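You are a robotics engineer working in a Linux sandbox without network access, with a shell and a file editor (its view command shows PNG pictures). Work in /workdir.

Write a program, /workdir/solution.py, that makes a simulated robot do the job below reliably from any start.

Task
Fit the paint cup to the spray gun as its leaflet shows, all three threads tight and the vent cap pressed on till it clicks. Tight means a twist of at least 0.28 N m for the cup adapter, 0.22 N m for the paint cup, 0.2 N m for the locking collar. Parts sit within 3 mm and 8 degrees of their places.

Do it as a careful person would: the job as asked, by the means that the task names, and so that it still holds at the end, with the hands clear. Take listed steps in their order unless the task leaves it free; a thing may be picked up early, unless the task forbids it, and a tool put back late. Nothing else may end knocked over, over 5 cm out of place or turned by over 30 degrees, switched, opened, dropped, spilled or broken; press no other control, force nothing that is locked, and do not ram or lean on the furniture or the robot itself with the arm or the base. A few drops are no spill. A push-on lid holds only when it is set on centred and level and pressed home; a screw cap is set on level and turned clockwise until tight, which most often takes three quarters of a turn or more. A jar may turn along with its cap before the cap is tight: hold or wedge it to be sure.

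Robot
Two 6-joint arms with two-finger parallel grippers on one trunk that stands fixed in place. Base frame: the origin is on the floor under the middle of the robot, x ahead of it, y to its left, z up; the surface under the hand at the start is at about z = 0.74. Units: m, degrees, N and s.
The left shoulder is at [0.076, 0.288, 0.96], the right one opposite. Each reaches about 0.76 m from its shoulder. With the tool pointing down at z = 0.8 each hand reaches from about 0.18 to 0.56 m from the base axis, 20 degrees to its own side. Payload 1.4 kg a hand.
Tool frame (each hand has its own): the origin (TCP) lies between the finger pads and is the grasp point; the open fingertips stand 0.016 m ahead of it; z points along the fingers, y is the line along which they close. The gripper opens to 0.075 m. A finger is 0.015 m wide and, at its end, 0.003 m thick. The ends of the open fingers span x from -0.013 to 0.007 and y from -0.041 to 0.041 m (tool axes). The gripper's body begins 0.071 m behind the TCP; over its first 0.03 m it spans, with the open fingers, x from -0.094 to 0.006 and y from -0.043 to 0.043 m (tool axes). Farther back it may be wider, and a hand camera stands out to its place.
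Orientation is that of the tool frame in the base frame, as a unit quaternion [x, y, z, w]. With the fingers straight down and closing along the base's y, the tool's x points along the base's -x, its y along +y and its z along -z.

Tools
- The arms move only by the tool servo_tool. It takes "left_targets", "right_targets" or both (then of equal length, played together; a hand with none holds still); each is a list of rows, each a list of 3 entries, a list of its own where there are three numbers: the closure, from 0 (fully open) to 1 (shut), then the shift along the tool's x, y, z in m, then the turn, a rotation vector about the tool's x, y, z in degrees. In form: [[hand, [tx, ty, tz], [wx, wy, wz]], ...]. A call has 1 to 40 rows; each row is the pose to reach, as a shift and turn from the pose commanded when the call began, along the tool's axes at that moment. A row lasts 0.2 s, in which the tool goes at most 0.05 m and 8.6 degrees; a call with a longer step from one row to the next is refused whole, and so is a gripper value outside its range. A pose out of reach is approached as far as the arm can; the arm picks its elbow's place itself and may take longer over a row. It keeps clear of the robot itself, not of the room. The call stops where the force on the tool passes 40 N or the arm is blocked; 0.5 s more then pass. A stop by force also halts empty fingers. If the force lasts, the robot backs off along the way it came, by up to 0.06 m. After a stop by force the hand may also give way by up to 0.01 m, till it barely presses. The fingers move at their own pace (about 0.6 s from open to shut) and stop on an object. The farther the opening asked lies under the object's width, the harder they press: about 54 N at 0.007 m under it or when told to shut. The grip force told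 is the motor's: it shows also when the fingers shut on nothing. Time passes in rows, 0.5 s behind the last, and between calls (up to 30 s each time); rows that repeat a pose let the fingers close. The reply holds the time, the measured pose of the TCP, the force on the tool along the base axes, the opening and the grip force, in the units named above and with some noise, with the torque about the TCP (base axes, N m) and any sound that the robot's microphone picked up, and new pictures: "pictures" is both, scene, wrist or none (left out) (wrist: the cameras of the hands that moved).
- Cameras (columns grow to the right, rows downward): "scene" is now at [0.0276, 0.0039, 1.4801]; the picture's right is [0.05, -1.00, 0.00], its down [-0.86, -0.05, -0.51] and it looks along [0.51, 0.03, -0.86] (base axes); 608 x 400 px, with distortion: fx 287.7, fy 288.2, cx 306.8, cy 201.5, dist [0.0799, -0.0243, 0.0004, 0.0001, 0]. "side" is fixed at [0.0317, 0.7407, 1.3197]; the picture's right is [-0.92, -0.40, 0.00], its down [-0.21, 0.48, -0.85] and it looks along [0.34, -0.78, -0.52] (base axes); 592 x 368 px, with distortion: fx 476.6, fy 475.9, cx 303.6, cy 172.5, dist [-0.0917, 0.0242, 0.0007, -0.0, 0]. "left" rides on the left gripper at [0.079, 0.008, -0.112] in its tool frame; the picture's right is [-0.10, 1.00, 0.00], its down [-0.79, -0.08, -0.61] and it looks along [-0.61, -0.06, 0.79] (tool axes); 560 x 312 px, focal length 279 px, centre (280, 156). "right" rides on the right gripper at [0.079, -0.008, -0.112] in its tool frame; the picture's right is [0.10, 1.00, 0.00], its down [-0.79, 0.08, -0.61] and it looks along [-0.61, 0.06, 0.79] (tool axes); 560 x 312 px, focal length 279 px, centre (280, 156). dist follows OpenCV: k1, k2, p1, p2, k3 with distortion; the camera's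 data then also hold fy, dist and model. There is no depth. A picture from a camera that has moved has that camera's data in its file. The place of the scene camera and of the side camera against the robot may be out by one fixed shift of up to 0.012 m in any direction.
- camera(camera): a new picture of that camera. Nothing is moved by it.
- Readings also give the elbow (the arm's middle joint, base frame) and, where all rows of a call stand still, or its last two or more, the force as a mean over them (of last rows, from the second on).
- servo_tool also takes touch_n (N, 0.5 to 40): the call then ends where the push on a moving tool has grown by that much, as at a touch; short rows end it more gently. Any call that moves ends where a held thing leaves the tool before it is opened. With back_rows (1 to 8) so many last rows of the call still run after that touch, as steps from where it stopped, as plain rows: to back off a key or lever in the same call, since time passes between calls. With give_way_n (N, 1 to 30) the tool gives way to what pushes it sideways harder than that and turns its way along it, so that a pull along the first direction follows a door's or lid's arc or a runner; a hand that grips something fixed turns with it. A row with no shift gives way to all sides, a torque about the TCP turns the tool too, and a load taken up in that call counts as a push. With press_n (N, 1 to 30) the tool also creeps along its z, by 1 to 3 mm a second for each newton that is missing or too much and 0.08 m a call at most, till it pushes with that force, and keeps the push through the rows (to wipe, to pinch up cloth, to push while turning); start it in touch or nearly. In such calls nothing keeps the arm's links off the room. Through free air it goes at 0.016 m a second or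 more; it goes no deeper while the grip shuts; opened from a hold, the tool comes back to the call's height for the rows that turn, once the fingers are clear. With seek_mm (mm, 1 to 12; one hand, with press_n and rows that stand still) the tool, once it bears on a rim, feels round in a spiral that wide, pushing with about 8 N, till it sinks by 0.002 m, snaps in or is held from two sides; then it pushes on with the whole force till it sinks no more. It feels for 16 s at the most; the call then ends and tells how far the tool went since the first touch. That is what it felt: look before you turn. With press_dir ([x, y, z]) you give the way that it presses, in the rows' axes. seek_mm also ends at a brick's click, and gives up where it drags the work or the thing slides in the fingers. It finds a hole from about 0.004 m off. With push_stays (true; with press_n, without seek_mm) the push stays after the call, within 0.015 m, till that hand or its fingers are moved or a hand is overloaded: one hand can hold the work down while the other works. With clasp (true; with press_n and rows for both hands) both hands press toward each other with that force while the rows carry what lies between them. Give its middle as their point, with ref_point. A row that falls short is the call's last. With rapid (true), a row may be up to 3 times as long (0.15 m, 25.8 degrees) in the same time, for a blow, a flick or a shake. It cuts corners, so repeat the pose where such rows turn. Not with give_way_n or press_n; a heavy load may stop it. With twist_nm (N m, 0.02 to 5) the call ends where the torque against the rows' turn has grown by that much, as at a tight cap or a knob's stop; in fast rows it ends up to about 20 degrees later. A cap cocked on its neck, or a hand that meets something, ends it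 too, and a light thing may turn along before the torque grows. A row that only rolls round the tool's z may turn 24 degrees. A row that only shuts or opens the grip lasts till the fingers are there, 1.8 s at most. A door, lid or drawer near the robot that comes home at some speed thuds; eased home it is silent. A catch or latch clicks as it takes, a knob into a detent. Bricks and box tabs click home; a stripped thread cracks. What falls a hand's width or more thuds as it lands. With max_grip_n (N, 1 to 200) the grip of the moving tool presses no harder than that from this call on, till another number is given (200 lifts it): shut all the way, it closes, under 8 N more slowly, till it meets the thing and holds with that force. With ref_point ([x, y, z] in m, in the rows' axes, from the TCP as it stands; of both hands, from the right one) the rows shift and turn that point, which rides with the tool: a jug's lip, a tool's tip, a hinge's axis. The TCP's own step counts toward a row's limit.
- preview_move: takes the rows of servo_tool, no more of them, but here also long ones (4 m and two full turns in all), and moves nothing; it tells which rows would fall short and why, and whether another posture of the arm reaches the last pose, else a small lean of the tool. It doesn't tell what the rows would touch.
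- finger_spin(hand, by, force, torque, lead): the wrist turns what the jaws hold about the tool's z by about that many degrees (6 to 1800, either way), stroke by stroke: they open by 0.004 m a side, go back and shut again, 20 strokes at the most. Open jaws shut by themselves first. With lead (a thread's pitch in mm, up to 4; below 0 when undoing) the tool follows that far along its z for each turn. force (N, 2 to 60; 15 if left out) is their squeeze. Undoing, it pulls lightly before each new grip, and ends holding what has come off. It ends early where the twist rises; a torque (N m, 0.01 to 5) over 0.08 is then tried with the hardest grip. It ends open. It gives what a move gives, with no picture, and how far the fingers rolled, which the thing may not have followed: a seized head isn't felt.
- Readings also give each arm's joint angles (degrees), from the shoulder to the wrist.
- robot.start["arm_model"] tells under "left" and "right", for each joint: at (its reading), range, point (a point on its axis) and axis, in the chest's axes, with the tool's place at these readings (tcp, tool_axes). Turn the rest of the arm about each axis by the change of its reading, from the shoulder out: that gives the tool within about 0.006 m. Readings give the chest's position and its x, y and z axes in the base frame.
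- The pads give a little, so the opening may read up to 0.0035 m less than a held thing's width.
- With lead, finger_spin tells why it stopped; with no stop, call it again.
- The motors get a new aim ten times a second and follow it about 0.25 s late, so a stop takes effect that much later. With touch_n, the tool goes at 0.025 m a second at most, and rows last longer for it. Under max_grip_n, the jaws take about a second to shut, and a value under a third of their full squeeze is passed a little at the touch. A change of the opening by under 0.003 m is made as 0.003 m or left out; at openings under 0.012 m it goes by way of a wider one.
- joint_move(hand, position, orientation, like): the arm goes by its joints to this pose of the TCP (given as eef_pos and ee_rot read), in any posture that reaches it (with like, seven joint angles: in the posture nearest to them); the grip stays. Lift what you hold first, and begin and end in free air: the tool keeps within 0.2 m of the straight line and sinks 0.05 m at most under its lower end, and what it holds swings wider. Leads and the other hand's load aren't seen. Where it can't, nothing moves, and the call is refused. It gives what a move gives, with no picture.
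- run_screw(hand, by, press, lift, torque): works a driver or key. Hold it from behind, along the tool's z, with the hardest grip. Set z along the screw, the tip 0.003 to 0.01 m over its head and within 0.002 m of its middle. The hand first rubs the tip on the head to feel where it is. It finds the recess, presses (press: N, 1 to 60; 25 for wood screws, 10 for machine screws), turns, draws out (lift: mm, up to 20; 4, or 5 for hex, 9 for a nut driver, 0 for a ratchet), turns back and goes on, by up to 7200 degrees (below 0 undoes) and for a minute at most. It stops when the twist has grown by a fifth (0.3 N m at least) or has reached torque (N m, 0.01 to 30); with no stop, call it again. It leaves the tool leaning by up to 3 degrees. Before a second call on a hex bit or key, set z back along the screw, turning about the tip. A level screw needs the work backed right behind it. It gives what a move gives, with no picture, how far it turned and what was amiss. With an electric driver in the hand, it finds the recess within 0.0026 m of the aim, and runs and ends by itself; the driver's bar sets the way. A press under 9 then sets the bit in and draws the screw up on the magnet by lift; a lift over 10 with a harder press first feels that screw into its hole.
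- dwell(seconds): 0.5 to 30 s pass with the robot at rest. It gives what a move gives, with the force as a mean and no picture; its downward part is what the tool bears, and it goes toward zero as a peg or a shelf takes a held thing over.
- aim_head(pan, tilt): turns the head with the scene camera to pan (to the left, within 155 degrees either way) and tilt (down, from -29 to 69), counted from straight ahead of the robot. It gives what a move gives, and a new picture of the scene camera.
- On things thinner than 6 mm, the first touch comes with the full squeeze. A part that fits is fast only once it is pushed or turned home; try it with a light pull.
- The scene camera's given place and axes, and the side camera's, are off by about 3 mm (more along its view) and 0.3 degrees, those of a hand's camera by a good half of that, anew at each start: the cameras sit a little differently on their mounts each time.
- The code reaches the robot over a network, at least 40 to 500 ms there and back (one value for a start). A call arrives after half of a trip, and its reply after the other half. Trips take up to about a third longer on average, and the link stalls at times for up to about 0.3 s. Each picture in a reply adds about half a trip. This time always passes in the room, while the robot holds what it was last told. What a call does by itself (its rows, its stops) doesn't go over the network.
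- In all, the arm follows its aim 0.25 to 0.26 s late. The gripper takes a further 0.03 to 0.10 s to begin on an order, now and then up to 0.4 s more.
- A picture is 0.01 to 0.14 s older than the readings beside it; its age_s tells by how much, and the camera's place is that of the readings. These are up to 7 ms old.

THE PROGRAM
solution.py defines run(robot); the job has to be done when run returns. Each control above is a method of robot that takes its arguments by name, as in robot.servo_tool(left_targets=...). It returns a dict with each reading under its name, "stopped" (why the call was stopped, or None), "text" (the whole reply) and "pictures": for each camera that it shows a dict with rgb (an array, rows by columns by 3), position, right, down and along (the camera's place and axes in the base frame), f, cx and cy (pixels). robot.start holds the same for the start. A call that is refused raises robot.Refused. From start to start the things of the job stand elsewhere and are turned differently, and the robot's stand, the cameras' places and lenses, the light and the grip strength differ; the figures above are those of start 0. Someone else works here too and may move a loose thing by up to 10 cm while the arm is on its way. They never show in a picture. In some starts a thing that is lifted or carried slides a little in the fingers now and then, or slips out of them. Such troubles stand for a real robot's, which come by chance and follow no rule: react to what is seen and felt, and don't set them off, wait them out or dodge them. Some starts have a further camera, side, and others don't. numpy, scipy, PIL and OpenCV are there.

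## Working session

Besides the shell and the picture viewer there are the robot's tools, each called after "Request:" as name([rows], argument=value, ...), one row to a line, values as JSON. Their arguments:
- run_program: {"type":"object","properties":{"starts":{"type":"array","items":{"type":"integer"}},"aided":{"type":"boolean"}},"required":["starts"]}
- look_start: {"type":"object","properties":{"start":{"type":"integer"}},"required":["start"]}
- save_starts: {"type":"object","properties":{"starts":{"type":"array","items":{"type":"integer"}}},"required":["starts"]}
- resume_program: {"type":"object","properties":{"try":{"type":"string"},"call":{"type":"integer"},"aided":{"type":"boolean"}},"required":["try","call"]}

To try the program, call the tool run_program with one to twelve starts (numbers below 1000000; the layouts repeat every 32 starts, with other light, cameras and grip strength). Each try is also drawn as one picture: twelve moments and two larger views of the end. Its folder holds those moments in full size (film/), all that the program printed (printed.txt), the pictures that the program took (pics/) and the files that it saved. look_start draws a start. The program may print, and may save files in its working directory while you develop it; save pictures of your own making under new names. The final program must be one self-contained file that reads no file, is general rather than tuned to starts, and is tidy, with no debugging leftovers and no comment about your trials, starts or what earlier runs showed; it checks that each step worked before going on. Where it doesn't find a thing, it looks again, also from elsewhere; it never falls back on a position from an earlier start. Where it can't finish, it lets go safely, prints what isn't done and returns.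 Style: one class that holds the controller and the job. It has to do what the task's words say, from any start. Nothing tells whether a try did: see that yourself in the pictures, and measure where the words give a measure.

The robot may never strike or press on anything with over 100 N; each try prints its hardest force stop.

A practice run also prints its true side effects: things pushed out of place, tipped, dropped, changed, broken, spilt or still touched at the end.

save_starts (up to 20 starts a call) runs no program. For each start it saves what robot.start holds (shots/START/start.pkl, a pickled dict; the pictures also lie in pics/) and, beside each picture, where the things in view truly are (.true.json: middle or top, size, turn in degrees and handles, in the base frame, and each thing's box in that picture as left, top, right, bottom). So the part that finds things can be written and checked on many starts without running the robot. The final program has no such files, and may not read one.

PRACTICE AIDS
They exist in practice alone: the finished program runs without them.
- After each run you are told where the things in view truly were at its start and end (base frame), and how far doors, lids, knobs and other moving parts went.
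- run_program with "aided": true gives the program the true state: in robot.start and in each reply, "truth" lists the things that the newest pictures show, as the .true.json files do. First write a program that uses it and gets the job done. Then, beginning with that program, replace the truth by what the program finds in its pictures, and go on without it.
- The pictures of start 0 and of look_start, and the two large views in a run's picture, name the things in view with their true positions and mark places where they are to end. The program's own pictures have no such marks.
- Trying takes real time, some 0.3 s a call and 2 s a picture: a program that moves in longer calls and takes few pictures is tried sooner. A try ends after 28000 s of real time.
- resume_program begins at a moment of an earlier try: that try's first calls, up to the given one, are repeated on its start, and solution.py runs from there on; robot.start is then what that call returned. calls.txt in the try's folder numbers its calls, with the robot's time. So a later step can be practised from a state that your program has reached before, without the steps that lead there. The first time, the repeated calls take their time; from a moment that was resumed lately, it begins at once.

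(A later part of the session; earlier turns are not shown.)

```bash
cd /workdir; for s in 1 17 2 7 4 31; do echo "--- $s"; grep -h ' line ' runs/022_start$s/log.txt | cut -c1-190 | head -36; done
```

```text
--- 1
[79 126] line ring own 0.54 0 1.4 sup 0.57 0.63 at [ 0.8  1.5 31.5] lean 0.5 gun [0.2 0.1] vs truth [ 0.9 -0.4  0.5] tilt 1 age 0
[96 148] line ring own 0.52 0 0.0 sup 0.55 0.62 at [-0.2 -0.5  0.2] lean 1.5 gun [ 0.3 -0. ] vs truth [-0.3 -1.6  0.2] tilt 1 age 0
[132 200] line adapter own 0.45 0 1.1 sup 0.61 0.62 at [ 2.7 -1.2 19.9] lean 0.7 gun [ 0.2 -0.1] vs truth [ 1.  -0.4  0.9] tilt 1 age 0
[146 220] line adapter own 0.50 0 0.0 sup 0.65 0.61 at [0.1 0.2 3.2] lean 0.7 gun [-0.1 -0. ] vs truth [ 1.2 -0.7  0.2] tilt 1 age 0
[280 433] line filter own 0.38 0 1.1 sup 0.61 0.57 at [ 1.9 -1.3 30.7] lean 0.7 gun [ 0.6 -0.1] vs truth [ 0.4 -0.4 -0.3] tilt 1 age 0
[302 473] line filter own 0.40 0 0.0 sup 0.64 0.61 at [-0.5 -0.6 25.2] lean 0.6 gun [0.7 0. ] vs truth [ 0.  -0.7  0.2] tilt 1 age 0
[317 496] line filter own 0.40 0 0.0 sup 0.59 0.60 at [-0.4  0.   4.1] lean 0.8 gun [ 0.6 -0.1] vs truth [ 0.1 -0.9  0.1] tilt 1 age 0
[330 512] line filter own 0.40 0 0.0 sup 0.61 0.61 at [ 0.  -0.4  5.2] lean 1.4 gun [ 0.6 -0. ] vs truth [-0.3 -0.2  0.2] tilt 1 age 0
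[364 563] line cup own 0.46 0 1.1 sup 0.62 0.64 at [ 3.5 -0.8 39.6] lean 1.1 gun [0.  0.2] vs truth [ 1.1  0.3 -0.4] tilt 0 age 0
[385 599] line cup own 0.53 0 0.0 sup 0.66 0.67 at [-1.9  0.7 13.4] lean 0.4 gun [ 0.7 -0.1] vs truth [ 0.8 -0.2 -0.6] tilt 1 age 0
[403 626] line cup own 0.50 0 0.0 sup 0.64 0.67 at [-0.4 -0.3  4.1] lean 0.9 gun [ 0.4 -0.3] vs truth [ 0.5 -0.4 -0.9] tilt 0 age 0
[521 805] line liner own 0.32 0 0.8 sup 0.65 0.49 at [-4.  -0.2 54.7] lean 1.0 gun [1.  0.3] vs truth [3.1 0.1 0.1] tilt 0 age 0
[530 818] line liner own 0.36 0 0.0 sup 0.65 0.54 at [ 0.3 -2.  41.8] lean 0.0 gun [0.7 0.2] vs truth [2.6 0.4 0.3] tilt 0 age 0
[548 840] line liner own 0.36 0 2.4 sup 0.66 0.54 at [-0.3  1.6  2.6] lean 0.8 gun [0.8 0.1] vs truth [1.7 0.5 0.1] tilt 0 age 0
[559 853] line liner own 0.33 0 1.1 sup 0.65 0.56 at [-0.   0.6  2.3] lean 0.3 gun [0.8 0.1] vs truth [ 1.9  0.7 -0.2] tilt 0 age 0
[630 963] line strainer own 0.70 0 1.1 sup 0.62 0.66 at [ 2.6 -4.2 19.3] lean 0.7 gun [ 0.8 -0.2] vs truth [ 2.3 -0.6 -0. ] tilt 0 age 0
[639 971] line strainer own 0.70 0 0.0 sup 0.64 0.66 at [-1.7  1.1 15.9] lean 0.6 gun [ 0.9 -0.1] vs truth [ 2.  -0.2 -0.4] tilt 0 age 0
[653 986] line strainer own 0.70 0 2.7 sup 0.64 0.69 at [ 0.5 -0.4  0.5] lean 0.5 gun [ 1.1 -0.2] vs truth [ 2.2 -0.7  0.2] tilt 1 age 0
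[693 1050] line lid own 0.50 0 0.8 sup 0.71 0.60 at [ 4.4 -3.  18.8] lean 0.8 gun [ 1.2 -0.1] vs truth [ 2.2 -0.3  0.4] tilt 1 age 0
[702 1061] line lid own 0.54 0 0.8 sup 0.71 0.60 at [-2.4  0.3 13.1] lean 0.4 gun [ 1.2 -0. ] vs truth [ 2.2  0.1 -0.3] tilt 1 age 0
[718 1080] line lid own 0.61 0 0.0 sup 0.69 0.63 at [ 1.4 -1.5  0.5] lean 1.9 gun [ 1.8 -0.2] vs truth [ 1.4 -0.7  0.2] tilt 1 age 0
[758 1140] line collar own 0.57 0 1.1 sup 0.66 0.68 at [ 0.1 -4.  63.4] lean 0.3 gun [ 1.4 -0.4] vs truth [ 2.9 -0.3 -0.6] tilt 1 age 0
[767 1153] line collar own 0.62 0 1.1 sup 0.66 0.71 at [-0.2  0.1 60.5] lean 0.2 gun [ 1.2 -0.8] vs truth [ 2.1 -1.   0.5] tilt 1 age 0
[785 1179] line collar own 0.61 0 1.1 sup 0.58 0.70 at [ 0.4 -0.   5.9] lean 0.1 gun [ 1.2 -0.1] vs truth [ 2.3 -0.2 -0.1] tilt 0 age 0
[917 1377] line cap own 0.49 0 1.1 sup 0.66 0.69 at [-2.1 -2.5 22.3] lean 0.6 gun [1.  0.1] vs truth [ 1.6 -0.4 -0. ] tilt 1 age 0
[934 1401] line cap own 0.57 0 0.0 sup 0.63 0.66 at [1.1 0.1 1.9] lean 1.1 gun [1.2 0.1] vs truth [ 1.5  0.4 -0.5] tilt 2 age 0
--- 17
[123 208] line ring own 0.47 0 2.7 sup 0.62 0.70 at [-1.3 -0.2 35.2] lean 1.0 gun [0.3 0.1] vs truth [-0.1 -0.1  0.2] tilt 1 age 0
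[140 231] line ring own 0.55 0 0.8 sup 0.56 0.66 at [-0.1 -0.   0.2] lean 0.5 gun [ 0.2 -0.1] vs truth [ 0.9 -1.1  0.2] tilt 2 age 0
[174 281] line adapter own 0.55 0 1.1 sup 0.67 0.69 at [-1.4  0.8 19. ] lean 1.4 gun [0.2 0.1] vs truth [ 1.  -1.  -0.1] tilt 1 age 0
[186 299] line adapter own 0.58 0 0.0 sup 0.70 0.66 at [ 0.1 -0.4  2.9] lean 0.6 gun [-0.1  0.4] vs truth [ 1.2 -0.3 -0.1] tilt 1 age 0
[355 573] line filter own 0.52 0 1.4 sup 0.56 0.52 at [ 1.2 -0.3 23.8] lean 0.9 gun [0.2 0.1] vs truth [ 1.6 -2.3 -0.2] tilt 1 age 0
[376 609] line filter own 0.53 0 0.0 sup 0.62 0.55 at [-3.5  2.2 17.7] lean 1.7 gun [ 0.4 -0. ] vs truth [-0.5  0.2 -0.3] tilt 2 age 0
[385 619] line filter own 0.52 0 1.8 sup 0.64 0.57 at [-0.3 -4.4 23.5] lean 1.9 gun [0.4 0. ] vs truth [-0.1 -1.   0.5] tilt 1 age 0
[394 629] line filter own 0.52 -8 1.7 sup 0.52 0.59 at [-1.4 -0.  19.5] lean 6.9 gun [0.4 0. ] vs truth [ 0.3  0.5 -0.6] tilt 1 age 0
[403 639] line filter own 0.51 0 1.1 sup 0.56 0.56 at [ 0.8  4.5 15.3] lean 1.9 gun [0.4 0. ] vs truth [-0.6  0.3 -0.7] tilt 6 age 0
[412 648] line filter own 0.54 0 0.0 sup 0.60 0.56 at [ 1.3 -2.8 20.5] lean 0.3 gun [0.2 0.1] vs truth [ 0.6 -1.6  0.5] tilt 7 age 0
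[431 668] line filter own 0.52 0 0.0 sup 0.59 0.53 at [-1.8  0.4 -4. ] lean 0.7 gun [0.2 0. ] vs truth [-1.8  0.3 -4. ] tilt 7 age 0
[484 756] line cup own 0.49 0 3.0 sup 0.66 0.62 at [ 0.1 -7.  37. ] lean 0.3 gun [0.6 0.2] vs truth [ 0.1 -0.9 -0. ] tilt 0 age 0
[493 769] line cup own 0.52 0 0.8 sup 0.67 0.65 at [ 0.5  1.7 26.4] lean 1.2 gun [0.8 0. ] vs truth [-0.1 -0.8 -0.6] tilt 1 age 0
[516 810] line cup own 0.53 0 0.0 sup 0.67 0.65 at [ 0.4  1.5 16.2] lean 0.5 gun [ 0.5 -0. ] vs truth [-0.1 -0.3  0.2] tilt 1 age 0
[538 849] line cup own 0.54 0 0.0 sup 0.66 0.64 at [-0.5  1.3 17.1] lean 0.1 gun [ 0.5 -0. ] vs truth [ 0.1 -0.7  0.1] tilt 0 age 0
[555 875] line cup own 0.55 0 0.0 sup 0.65 0.65 at [-0.5  0.4  3.9] lean 0.4 gun [ 0.5 -0.3] vs truth [ 0.3 -0.8 -0.1] tilt 0 age 0
[686 1084] line liner own 0.35 0 0.0 sup 0.70 0.52 at [-3.6 -4.9 52.3] lean 0.3 gun [ 0.3 -0.1] vs truth [ 1.2 -0.2 -0.2] tilt 0 age 0
[695 1097] line liner own 0.40 0 1.1 sup 0.68 0.58 at [ 1.   1.9 43.3] lean 0.7 gun [0.4 0.1] vs truth [ 1.1 -0.1  0.8] tilt 0 age 0
[715 1123] line liner own 0.38 0 0.0 sup 0.68 0.60 at [0.9 0.7 1.2] lean 1.2 gun [ 0.5 -0.1] vs truth [ 1.3 -0.1 -0.4] tilt 1 age 0
[755 1187] line strainer own 0.44 0 3.6 sup 0.73 0.67 at [-3.2 -5.2 21.8] lean 0.8 gun [0.3 0.1] vs truth [ 0.6 -0.9  0.5] tilt 1 age 0
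[764 1199] line strainer own 0.52 0 0.0 sup 0.71 0.67 at [ 1.3  2.2 18.4] lean 0.3 gun [0.5 0.1] vs truth [ 1.4 -0.6  0.1] tilt 0 age 0
[780 1223] line strainer own 0.65 0 0.8 sup 0.65 0.76 at [ 1.2 -0.2  5.4] lean 3.0 gun [0.9 0. ] vs truth [-0.6  0.1  0.1] tilt 3 age 0
[793 1239] line strainer own 0.67 0 0.0 sup 0.70 0.67 at [ 1.6 -1.1  0.5] lean 0.6 gun [ 1.  -0.2] vs truth [ 1.2 -1.3 -0.8] tilt 1 age 0
[830 1299] line lid own 0.47 0 2.7 sup 0.69 0.63 at [ 2.3 -1.2 18.6] lean 1.1 gun [ 0.7 -0.2] vs truth [ 0.2 -0.8  0.3] tilt 1 age 0
[847 1323] line lid own 0.56 0 0.0 sup 0.68 0.61 at [1.2 0.8 0.3] lean 0.6 gun [ 0.4 -0.4] vs truth [-0.2 -1.   0. ] tilt 1 age 0
[883 1381] line collar own 0.61 0 2.5 sup 0.67 0.73 at [ 0.6 -5.2 67.5] lean 0.7 gun [ 0.1 -0.2] vs truth [-1.  -1.8  0.5] tilt 0 age 0
[892 1394] line collar own 0.60 0 2.0 sup 0.71 0.73 at [-1.4  1.  57. ] lean 0.3 gun [0.4 0.1] vs truth [-0.3 -0.7  0. ] tilt 0 age 0
[912 1423] line collar own 0.58 0 1.1 sup 0.60 0.71 at [ 0.1 -0.3  6. ] lean 0.5 gun [ 0.2 -0.2] vs truth [ 0.6 -1.5  0. ] tilt 0 age 0
[1099 1715] line cap own 0.46 0 1.1 sup 0.67 0.73 at [-1.  -0.4 24.5] lean 1.4 gun [ 0.6 -0.1] vs truth [ 0.8 -0.6  0.2] tilt 1 age 0
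[1113 1737] line cap own 0.58 0 0.0 sup 0.68 0.67 at [-0.  -0.4  2. ] lean 1.3 gun [ 0.7 -0.1] vs truth [ 1.2 -0.5 -0.3] tilt 3 age 0
--- 2
[88 153] line ring own 0.54 0 2.0 sup 0.59 0.70 at [-4.3 -2.2 35.9] lean 1.7 gun [0.5 0.1] vs truth [ 0.  -0.1  0.9] tilt 1 age 0
[97 167] line ring own 0.55 0 0.0 sup 0.59 0.68 at [ 0.5  0.2 22.6] lean 0.9 gun [0.2 0.1] vs truth [0.6 0.2 0.6] tilt 1 age 0
[113 189] line ring own 0.53 0 0.0 sup 0.62 0.67 at [ 0.1 -0.6  0.5] lean 1.0 gun [ 0.1 -0.1] vs truth [ 0.1 -1.6 -0.5] tilt 2 age 0
[148 241] line adapter own 0.50 0 1.1 sup 0.66 0.72 at [ 3.6 -1.8 18.3] lean 0.9 gun [ 0.4 -0.1] vs truth [ 0.1 -0.8  0.3] tilt 1 age 0
[157 254] line adapter own 0.54 0 1.1 sup 0.65 0.69 at [-1.9  0.7 11.2] lean 1.3 gun [ 0.4 -0.2] vs truth [-0.4 -0.4  0.2] tilt 1 age 0
[172 272] line adapter own 0.55 0 0.0 sup 0.67 0.66 at [0.3 0.  3.1] lean 0.7 gun [ 0. -0.] vs truth [ 1.3 -0.8  0.1] tilt 1 age 0
[338 528] line filter own 0.41 0 2.3 sup 0.68 0.64 at [ 1.8 -3.8 29. ] lean 1.9 gun [0.7 0.3] vs truth [ 0.3 -0.4 -0.1] tilt 1 age 0
[347 541] line filter own 0.40 0 2.4 sup 0.70 0.63 at [-2.3 -0.1 18.1] lean 0.9 gun [0.7 0.6] vs truth [0.2 0.3 0.1] tilt 1 age 0
[363 564] line filter own 0.37 0 0.0 sup 0.65 0.60 at [-0.9  0.2  1.2] lean 2.6 gun [0.5 0.5] vs truth [-0.1 -0.2  0.2] tilt 1 age 0
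[427 669] line cup own 0.42 0 3.3 sup 0.68 0.64 at [ 3.1 -7.6 38. ] lean 0.4 gun [0.8 0.4] vs truth [ 1.4 -0.2 -0. ] tilt 0 age 0
[436 680] line cup own 0.44 0 0.0 sup 0.68 0.63 at [-0.1  1.6 29.6] lean 0.2 gun [0.7 0.5] vs truth [ 0.8  0.3 -0.4] tilt 0 age 0
[457 713] line cup own 0.46 0 0.0 sup 0.68 0.68 at [-0.1  0.2  3.8] lean 0.4 gun [0.3 0.3] vs truth [ 1.2 -0.4 -0.2] tilt 1 age 0
[591 916] line liner own 0.40 0 0.8 sup 0.64 0.56 at [ 0.2  2.8 46.3] lean 0.3 gun [0.7 0.4] vs truth [ 1.7  1.4 -0.2] tilt 0 age 0
[604 935] line liner own 0.37 0 0.0 sup 0.61 0.59 at [ 0.9 -0.4 32.3] lean 2.8 gun [1.5 0.1] vs truth [ 0.5  1.2 -0.2] tilt 2 age 0
[614 949] line liner own 0.43 0 0.0 sup 0.59 0.58 at [ 1.9  0.7 32.4] lean 0.3 gun [1.1 0. ] vs truth [ 0.8  0.8 -0.1] tilt 0 age 0
[1204 2133] line liner own 0.43 0 2.0 sup 0.50 0.53 at [-4.3 -2.3 44.3] lean 1.4 gun [0.5 0.6] vs truth [ 1.1 -2.5 -0.2] tilt 1 age 0
[1213 2144] line liner own 0.42 0 1.4 sup 0.60 0.55 at [ 0.6 -5.4 45.1] lean 1.9 gun [0.4 1.9] vs truth [ 1.3 -1.4  0.6] tilt 1 age 0
[1222 2157] line liner own 0.41 0 0.0 sup 0.61 0.56 at [ 0.5  0.1 43.4] lean 0.5 gun [0.5 2.1] vs truth [ 1.4 -0.9  0.9] tilt 2 age 0
[1242 2185] line liner own 0.41 0 0.0 sup 0.63 0.60 at [2.1 2.1 1. ] lean 2.2 gun [0.5 1.7] vs truth [ 1.  -0.3  0.5] tilt 4 age 0
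[1278 2236] line strainer own 0.44 0 1.1 sup 0.68 0.67 at [ 1.6 -4.3 21.8] lean 2.1 gun [ 1.2 -0.1] vs truth [ 1.8 -0.2  0.5] tilt 2 age 0
[1287 2249] line strainer own 0.40 0 0.0 sup 0.67 0.64 at [ 0.   0.9 18.1] lean 0.5 gun [ 1.2 -0.1] vs truth [ 1.4 -0.2 -0.3] tilt 0 age 0
[1305 2274] line strainer own 0.52 0 0.8 sup 0.67 0.69 at [0.5 0.9 0.8] lean 2.1 gun [1.7 0.5] vs truth [ 0.  -0.4 -0.5] tilt 1 age 0
[1345 2337] line lid own 0.52 0 1.8 sup 0.68 0.59 at [-4.1 -2.1 15.9] lean 1.5 gun [1.2 0.4] vs truth [ 1.9 -0.4  0.6] tilt 1 age 0
[1354 2349] line lid own 0.52 0 2.3 sup 0.67 0.60 at [ 2.4 -0.4 14.4] lean 0.2 gun [1.2 0.5] vs truth [ 2.  -0.1  0.1] tilt 0 age 0
[1370 2369] line lid own 0.61 0 0.0 sup 0.69 0.61 at [ 1.4 -0.2  0.8] lean 2.2 gun [1.6 0.4] vs truth [1.1 0.9 0.5] tilt 2 age 0
[1405 2420] line collar own 0.58 0 1.1 sup 0.64 0.74 at [-2.9 -2.8 63.4] lean 0.3 gun [ 1.2 -0.3] vs truth [ 1.3 -0.4  0.4] tilt 0 age 0
[1414 2432] line collar own 0.63 0 1.1 sup 0.66 0.74 at [-0.5  0.6 62. ] lean 0.4 gun [0.9 0.3] vs truth [-0.1  0.2  1. ] tilt 0 age 0
[1426 2449] line collar own 0.52 0 0.0 sup 0.68 0.70 at [ 1.7 -0.4 20.6] lean 1.1 gun [1.3 0.3] vs truth [0.5 0.  0.6] tilt 1 age 0
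[1436 2463] line collar own 0.59 0 1.1 sup 0.64 0.72 at [ 2.9 -0.8 20.6] lean 0.1 gun [ 1.1 -0. ] vs truth [ 2.2  0.2 -0.5] tilt 0 age 0
[1457 2500] line collar own 0.60 0 0.0 sup 0.67 0.71 at [-3.7  2.1 37.6] lean 0.2 gun [1.4 0. ] vs truth [ 1.3  0.1 -0.4] tilt 0 age 0
[1466 2512] line collar own 0.61 0 1.4 sup 0.65 0.73 at [ 0.1  0.4 59.9] lean 0.3 gun [ 0.9 -0.3] vs truth [ 0.6 -0.2 -0.1] tilt 0 age 0
[1481 2533] line collar own 0.62 0 0.0 sup 0.59 0.69 at [-0.1 -0.2  5.6] lean 0.4 gun [1.3 0.3] vs truth [ 1.3  0.2 -0.5] tilt 1 age 0
[1616 2737] line cap own 0.47 0 1.6 sup 0.65 0.66 at [-0.6 -1.8 29.6] lean 0.7 gun [1.  0.4] vs truth [2.  1.2 0.3] tilt 1 age 0
[1632 2759] line cap own 0.42 0 2.4 sup 0.68 0.65 at [1.  0.2 4.2] lean 1.6 gun [1.4 0.4] vs truth [ 1.   0.1 -0.1] tilt 2 age 0
--- 7
[106 199] line ring own 0.57 0 0.0 sup 0.57 0.57 at [-1.2 -1.6 32.4] lean 1.1 gun [-0.1  0.1] vs truth [-0.2  0.5  0.4] tilt 1 age 0
[122 220] line ring own 0.56 0 0.8 sup 0.51 0.59 at [-0.5  0.4  0.4] lean 1.6 gun [0.1 0.2] vs truth [-0.4  0.3  0.4] tilt 1 age 0
[156 276] line adapter own 0.54 0 1.1 sup 0.58 0.61 at [ 1.7  0.7 20.6] lean 0.5 gun [0.  0.1] vs truth [ 0.8 -0.1  0.6] tilt 1 age 0
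[171 298] line adapter own 0.54 0 0.0 sup 0.62 0.58 at [-0.6 -0.1  2.9] lean 0.7 gun [-0.1  0.1] vs truth [ 0.5  0.  -0.1] tilt 1 age 0
[330 545] line filter own 0.43 0 2.0 sup 0.56 0.55 at [-0.9  2.7 26.5] lean 2.0 gun [ 0.1 -0. ] vs truth [-0.5 -0.7  0.5] tilt 1 age 0
[347 570] line filter own 0.40 0 0.8 sup 0.57 0.49 at [-0.6 -1.1  0.8] lean 2.1 gun [-0.  -0.2] vs truth [ 0.3 -0.8 -0.2] tilt 3 age 0
[425 719] line cup own 0.42 0 1.8 sup 0.61 0.62 at [ 1.9  1.1 29.6] lean 1.5 gun [-0.2 -0.1] vs truth [ 0.3 -0.5 -0.4] tilt 1 age 0
[447 757] line cup own 0.47 0 0.0 sup 0.67 0.64 at [-1.9  0.  11.8] lean 0.5 gun [0.1 0. ] vs truth [ 0.1  0.3 -0.2] tilt 1 age 0
[465 783] line cup own 0.43 0 0.0 sup 0.66 0.61 at [-0.1 -0.1  3.5] lean 0.5 gun [ 0.1 -0.1] vs truth [ 0.2 -0.1 -0.5] tilt 0 age 0
[601 982] line liner own 0.41 0 1.4 sup 0.62 0.49 at [ 1.7 -1.5 49.8] lean 0.5 gun [-0.   0.5] vs truth [0.7 0.4 0.2] tilt 1 age 0
[614 1002] line liner own 0.34 0 0.0 sup 0.64 0.48 at [ 0.2 -0.8 32.9] lean 1.3 gun [0.3 0.2] vs truth [ 1.2  0.8 -0.6] tilt 2 age 0
[629 1022] line liner own 0.33 0 0.0 sup 0.66 0.55 at [ 1.2 -0.7  0.4] lean 0.2 gun [0.1 0.2] vs truth [ 1.3  0.5 -0.1] tilt 1 age 0
[667 1079] line strainer own 0.36 0 1.8 sup 0.63 0.56 at [-2.2  0.1 20. ] lean 1.2 gun [ 0.4 -0. ] vs truth [ 0.7  0.1 -0.3] tilt 1 age 0
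[684 1101] line strainer own 0.42 0 0.8 sup 0.62 0.55 at [-0.6  0.5  0.5] lean 1.8 gun [0.1 0.4] vs truth [0.5 0.9 0.2] tilt 1 age 0
[743 1197] line lid own 0.47 0 2.0 sup 0.63 0.57 at [ 1.  -3.1 18.2] lean 0.3 gun [ 0.5 -0.1] vs truth [ 1.2 -0.2 -0.1] tilt 1 age 0
[757 1216] line lid own 0.44 0 0.0 sup 0.68 0.65 at [ 1.  -1.1 -0. ] lean 0.7 gun [ 0.8 -0.1] vs truth [ 0.5 -0.2 -0.3] tilt 0 age 0
[795 1273] line collar own 0.63 0 1.8 sup 0.60 0.68 at [-4.7 -2.8 68.8] lean 0.1 gun [ 0.3 -0.3] vs truth [-1.8  0.2  0.8] tilt 1 age 0
[804 1286] line collar own 0.61 0 0.8 sup 0.61 0.60 at [-1.4  0.7 61.2] lean 0.8 gun [ 1.2 -0.8] vs truth [ 0.7 -0.3  0.2] tilt 1 age 0
[816 1304] line collar own 0.62 0 0.0 sup 0.65 0.64 at [ 1.  -0.3 29. ] lean 1.7 gun [ 1.3 -0.2] vs truth [ 1.3 -0.2  0. ] tilt 2 age 0
[831 1323] line collar own 0.58 0 0.0 sup 0.56 0.65 at [0.1 0.1 6.2] lean 0.3 gun [0.8 0.3] vs truth [0.4 0.5 0.2] tilt 0 age 0
[984 1567] line cap own 0.40 -8 2.7 sup 0.63 0.51 at [-3.2 -2.8 20.3] lean 6.7 gun [0.1 0.2] vs truth [1.5 2.1 0.9] tilt 1 age 0
[993 1581] line cap own 0.41 0 1.1 sup 0.62 0.52 at [-2.6 -0.  21.6] lean 1.0 gun [0.1 0.2] vs truth [ 0.8  0.5 -0.7] tilt 7 age 0
[1013 1612] line cap own 0.33 -8 2.0 sup 0.60 0.49 at [-0.1  2.4  2.6] lean 9.2 gun [0.3 0.1] vs truth [ 2.  -0.1  0.2] tilt 6 age 0
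--- 4
[81 159] line ring own 0.54 0 1.4 sup 0.67 0.70 at [-0.2  1.2 31.5] lean 0.4 gun [0.3 0.2] vs truth [0.  0.3 0.5] tilt 1 age 0
[97 186] line ring own 0.57 0 0.0 sup 0.63 0.72 at [-0.1 -0.2  0.1] lean 0.9 gun [0.1 0. ] vs truth [-0.1 -1.3  0.1] tilt 1 age 0
[133 249] line adapter own 0.46 0 0.8 sup 0.65 0.73 at [-1.2  2.8 14.8] lean 1.2 gun [ 0.1 -0.1] vs truth [ 0.2 -1.3 -0.2] tilt 1 age 0
[147 275] line adapter own 0.46 0 0.0 sup 0.69 0.67 at [-0.1  0.1  2.8] lean 0.7 gun [-0.2 -0.2] vs truth [-0.1 -0.9 -0.2] tilt 0 age 0
[317 589] line filter own 0.44 0 2.0 sup 0.71 0.67 at [-2.1 -3.7 26.3] lean 1.0 gun [0.  0.3] vs truth [ 0.  -0.6 -0.7] tilt 1 age 0
[326 605] line filter own 0.44 0 0.0 sup 0.71 0.69 at [-0.5  0.4 16.7] lean 0.8 gun [0.2 0.4] vs truth [-0.4 -0.4 -0.3] tilt 1 age 0
[344 635] line filter own 0.37 0 0.0 sup 0.68 0.60 at [ 0.2 -0.2  1. ] lean 1.6 gun [0.1 0.4] vs truth [-0.8 -0.7  0. ] tilt 1 age 0
[380 705] line cup own 0.23 8 1.2 sup 0.51 0.20 at [-17.4  11.   39.1] lean 7.7 gun [ 0.9 -0.3] vs truth [ 1.6 -0.4 26.7] tilt 4 age 0
[389 721] line cup own 0.20 0 3.9 sup 0.50 0.21 at [-13.1  13.5  31. ] lean 4.4 gun [ 0.5 -0.1] vs truth [ 1.4 -3.3 20.9] tilt 7 age 0
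[398 737] line cup own 0.22 0 1.4 sup 0.52 0.26 at [-13.3  14.5  30.4] lean 4.1 gun [0.5 0. ] vs truth [ 1.1 -2.1 19.3] tilt 6 age 0
[407 751] line cup own 0.22 0 1.6 sup 0.51 0.26 at [-11.1  16.5  30. ] lean 3.4 gun [ 0.3 -0.1] vs truth [ 0.5 -1.1 20. ] tilt 6 age 0
--- 31
[89 147] line ring own 0.50 0 1.1 sup 0.49 0.56 at [-2.1 -3.  29.2] lean 1.0 gun [ 0.2 -0.1] vs truth [0.1 1.  0.2] tilt 2 age 0
[105 168] line ring own 0.37 8 2.1 sup 0.47 0.50 at [ 0.4  0.4 -0.1] lean 1.6 gun [0.1 0.2] vs truth [ 0.5  0.4 -0.1] tilt 0 age 0
[143 225] line adapter own 0.42 0 1.1 sup 0.53 0.54 at [-1.3 -4.7 16.9] lean 1.7 gun [0.2 0.2] vs truth [ 0.2 -0.7 -0.1] tilt 1 age 0
[152 238] line adapter own 0.49 0 0.0 sup 0.57 0.56 at [-1.7  0.8 16.6] lean 0.7 gun [0.4 0.1] vs truth [ 0.7 -0.2  0.6] tilt 1 age 0
[166 257] line adapter own 0.45 0 0.8 sup 0.59 0.54 at [-0.8 -0.2  3.2] lean 1.7 gun [-0.   0.1] vs truth [ 0.5 -0.3  0.2] tilt 1 age 0
[318 494] line filter own 0.52 -24 4.4 sup 0.56 0.38 at [ -5.6 -10.3  26.7] lean 26.1 gun [0.3 0.1] vs truth [-2.6 -4.7 -0.5] tilt 1 age 0
[327 504] line filter own 0.57 0 1.8 sup 0.52 0.50 at [ 1.2 -0.3 21.3] lean 1.2 gun [0.2 0.2] vs truth [-2.4 -5.2 -0.7] tilt 26 age 0
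[348 537] line filter own 0.55 0 0.0 sup 0.53 0.47 at [ 2.8  3.5 18.3] lean 0.7 gun [0. 0.] vs truth [ 1.7 -2.5  1.3] tilt 27 age 0
[357 546] line filter own 0.56 0 0.8 sup 0.53 0.51 at [ 0.2  0.4 22.9] lean 1.3 gun [ 0.2 -0. ] vs truth [ 1.5 -2.8  0.9] tilt 26 age 0
[376 577] line filter own 0.53 0 0.0 sup 0.55 0.47 at [ 0.7 -0.1 19. ] lean 0.4 gun [ 0.1 -0.2] vs truth [ 2.7 -2.2  1. ] tilt 26 age 0
[396 609] line filter own 0.59 0 1.1 sup 0.53 0.43 at [-0.6 -0.4 16.3] lean 2.2 gun [0.4 0.3] vs truth [ 4.3 -1.9  0.3] tilt 26 age 0
[417 642] line filter own 0.61 0 0.0 sup 0.55 0.46 at [ 0.2  0.5 16.9] lean 0.6 gun [ 0.3 -0.1] vs truth [ 4.3 -2.6  0.9] tilt 26 age 0
[438 674] line filter own 0.65 0 1.1 sup 0.52 0.45 at [ 0.7 -0.6 17.1] lean 1.6 gun [0.2 0. ] vs truth [ 6.9 -2.2  1.1] tilt 26 age 0
[459 707] line filter own 0.65 0 1.1 sup 0.54 0.44 at [-0.1 -2.1 18.4] lean 2.2 gun [0.2 0.3] vs truth [ 6.9 -6.3  2.4] tilt 28 age 0
[480 740] line filter own 0.64 0 0.0 sup 0.54 0.48 at [ 0.2 -0.5 17.4] lean 0.6 gun [0.2 0.3] vs truth [ 8.3 -6.4  2.4] tilt 26 age 0
[500 771] line filter own 0.62 0 0.0 sup 0.53 0.46 at [-0.1 -0.5 17.4] lean 0.6 gun [0.1 0.4] vs truth [ 7.9 -7.2  2.4] tilt 26 age 0
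[521 804] line filter own 0.66 0 0.8 sup 0.49 0.49 at [ 0.6 -0.9 11.8] lean 0.7 gun [0.3 0.3] vs truth [10.  -7.8 -1.2] tilt 26 age 0
```

```bash
cd /workdir; grep -h ' sight ' runs/022_start*/log.txt | awk '{print $4}' | sort -n | tr '\n' ' '; echo; echo; for s in 1 17 2 7 4 31; do grep -h ' inspect ' runs/022_start$s/log.txt | awk '{printf "%s:%s ", $4,$5}' | cut -c1-700; echo; done
```

```text
0.20 0.34 0.37 0.38 0.39 0.39 0.40 0.40 0.40 0.40 0.43 0.43 0.45 0.45 0.45 0.46 0.46 0.46 0.46 0.46 0.46 0.47 0.49 0.49 0.49 0.49 0.50 0.50 0.50 0.51 0.51 0.52 0.52 0.52 0.53 0.53 0.53 0.53 0.54 0.54 0.54 0.54 0.54 0.55 0.55 0.55 0.55 0.55 0.55 0.55 0.55 0.56 0.56 0.56 0.57 0.57 0.57 0.57 0.57 0.58 0.58 0.58 0.58 0.58 0.58 0.58 0.58 0.58 0.58 0.58 0.59 0.59 0.59 0.59 0.59 0.59 0.59 0.59 0.59 0.59 0.60 0.60 0.60 0.60 0.60 0.60 0.61 0.61 0.61 0.61 0.61 0.61 0.62 0.62 0.62 0.63 0.63 0.63 0.67 0.69 

ring:0.76 adapter:0.67 adapter:0.63 filter:0.51 cup:0.59 cup:0.58 liner:0.69 strainer:0.85 lid:0.74 collar:0.83 collar:0.75 cap:0.78 cap:0.80 cap:0.81 cap:0.79 cap:0.79 cap:0.80 cap:0.79 cap:0.80 cap:0.80 cap:0.76 cap:0.76 

ring:0.10 ring:0.73 adapter:0.71 adapter:0.64 filter:0.51 cup:0.64 cup:0.64 liner:0.61 strainer:0.90 lid:0.81 collar:0.83 collar:0.81 cap:0.12 cap:0.77 cap:0.80 cap:0.84 cap:0.80 cap:0.81 cap:0.78 cap:0.79 cap:0.82 cap:0.80 cap:0.81 

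ring:0.74 adapter:0.64 adapter:0.65 filter:0.49 cup:0.59 cup:0.61 liner:0.28 liner:0.23 liner:0.26 liner:0.28 liner:0.26 liner:0.72 strainer:0.93 lid:0.81 collar:0.83 collar:0.75 cap:0.80 cap:0.77 cap:0.00 cap:0.00 cap:0.00 cap:0.00 cap:0.00 cap:0.00 cap:0.00 cap:0.00 cap:0.00 

ring:0.74 adapter:0.64 adapter:0.58 filter:0.45 cup:0.49 cup:0.56 liner:0.66 strainer:0.90 lid:0.77 collar:0.75 collar:0.71 cap:0.75 cap:0.76 cap:0.77 cap:0.76 cap:0.76 cap:0.77 cap:0.77 cap:0.76 cap:0.79 cap:0.75 cap:0.77 

ring:0.76 adapter:0.65 adapter:0.70 filter:0.52 cup:0.11 cup:0.12 cup:0.12 cup:0.10 cup:0.10 cup:0.12 cup:0.13 cup:0.11 

ring:0.69 adapter:0.61 adapter:0.58 filter:0.02 filter:0.17 filter:0.13 filter:0.11 filter:0.12 filter:0.12 filter:0.12 filter:0.12 filter:0.12 filter:0.14 filter:0.14 
```

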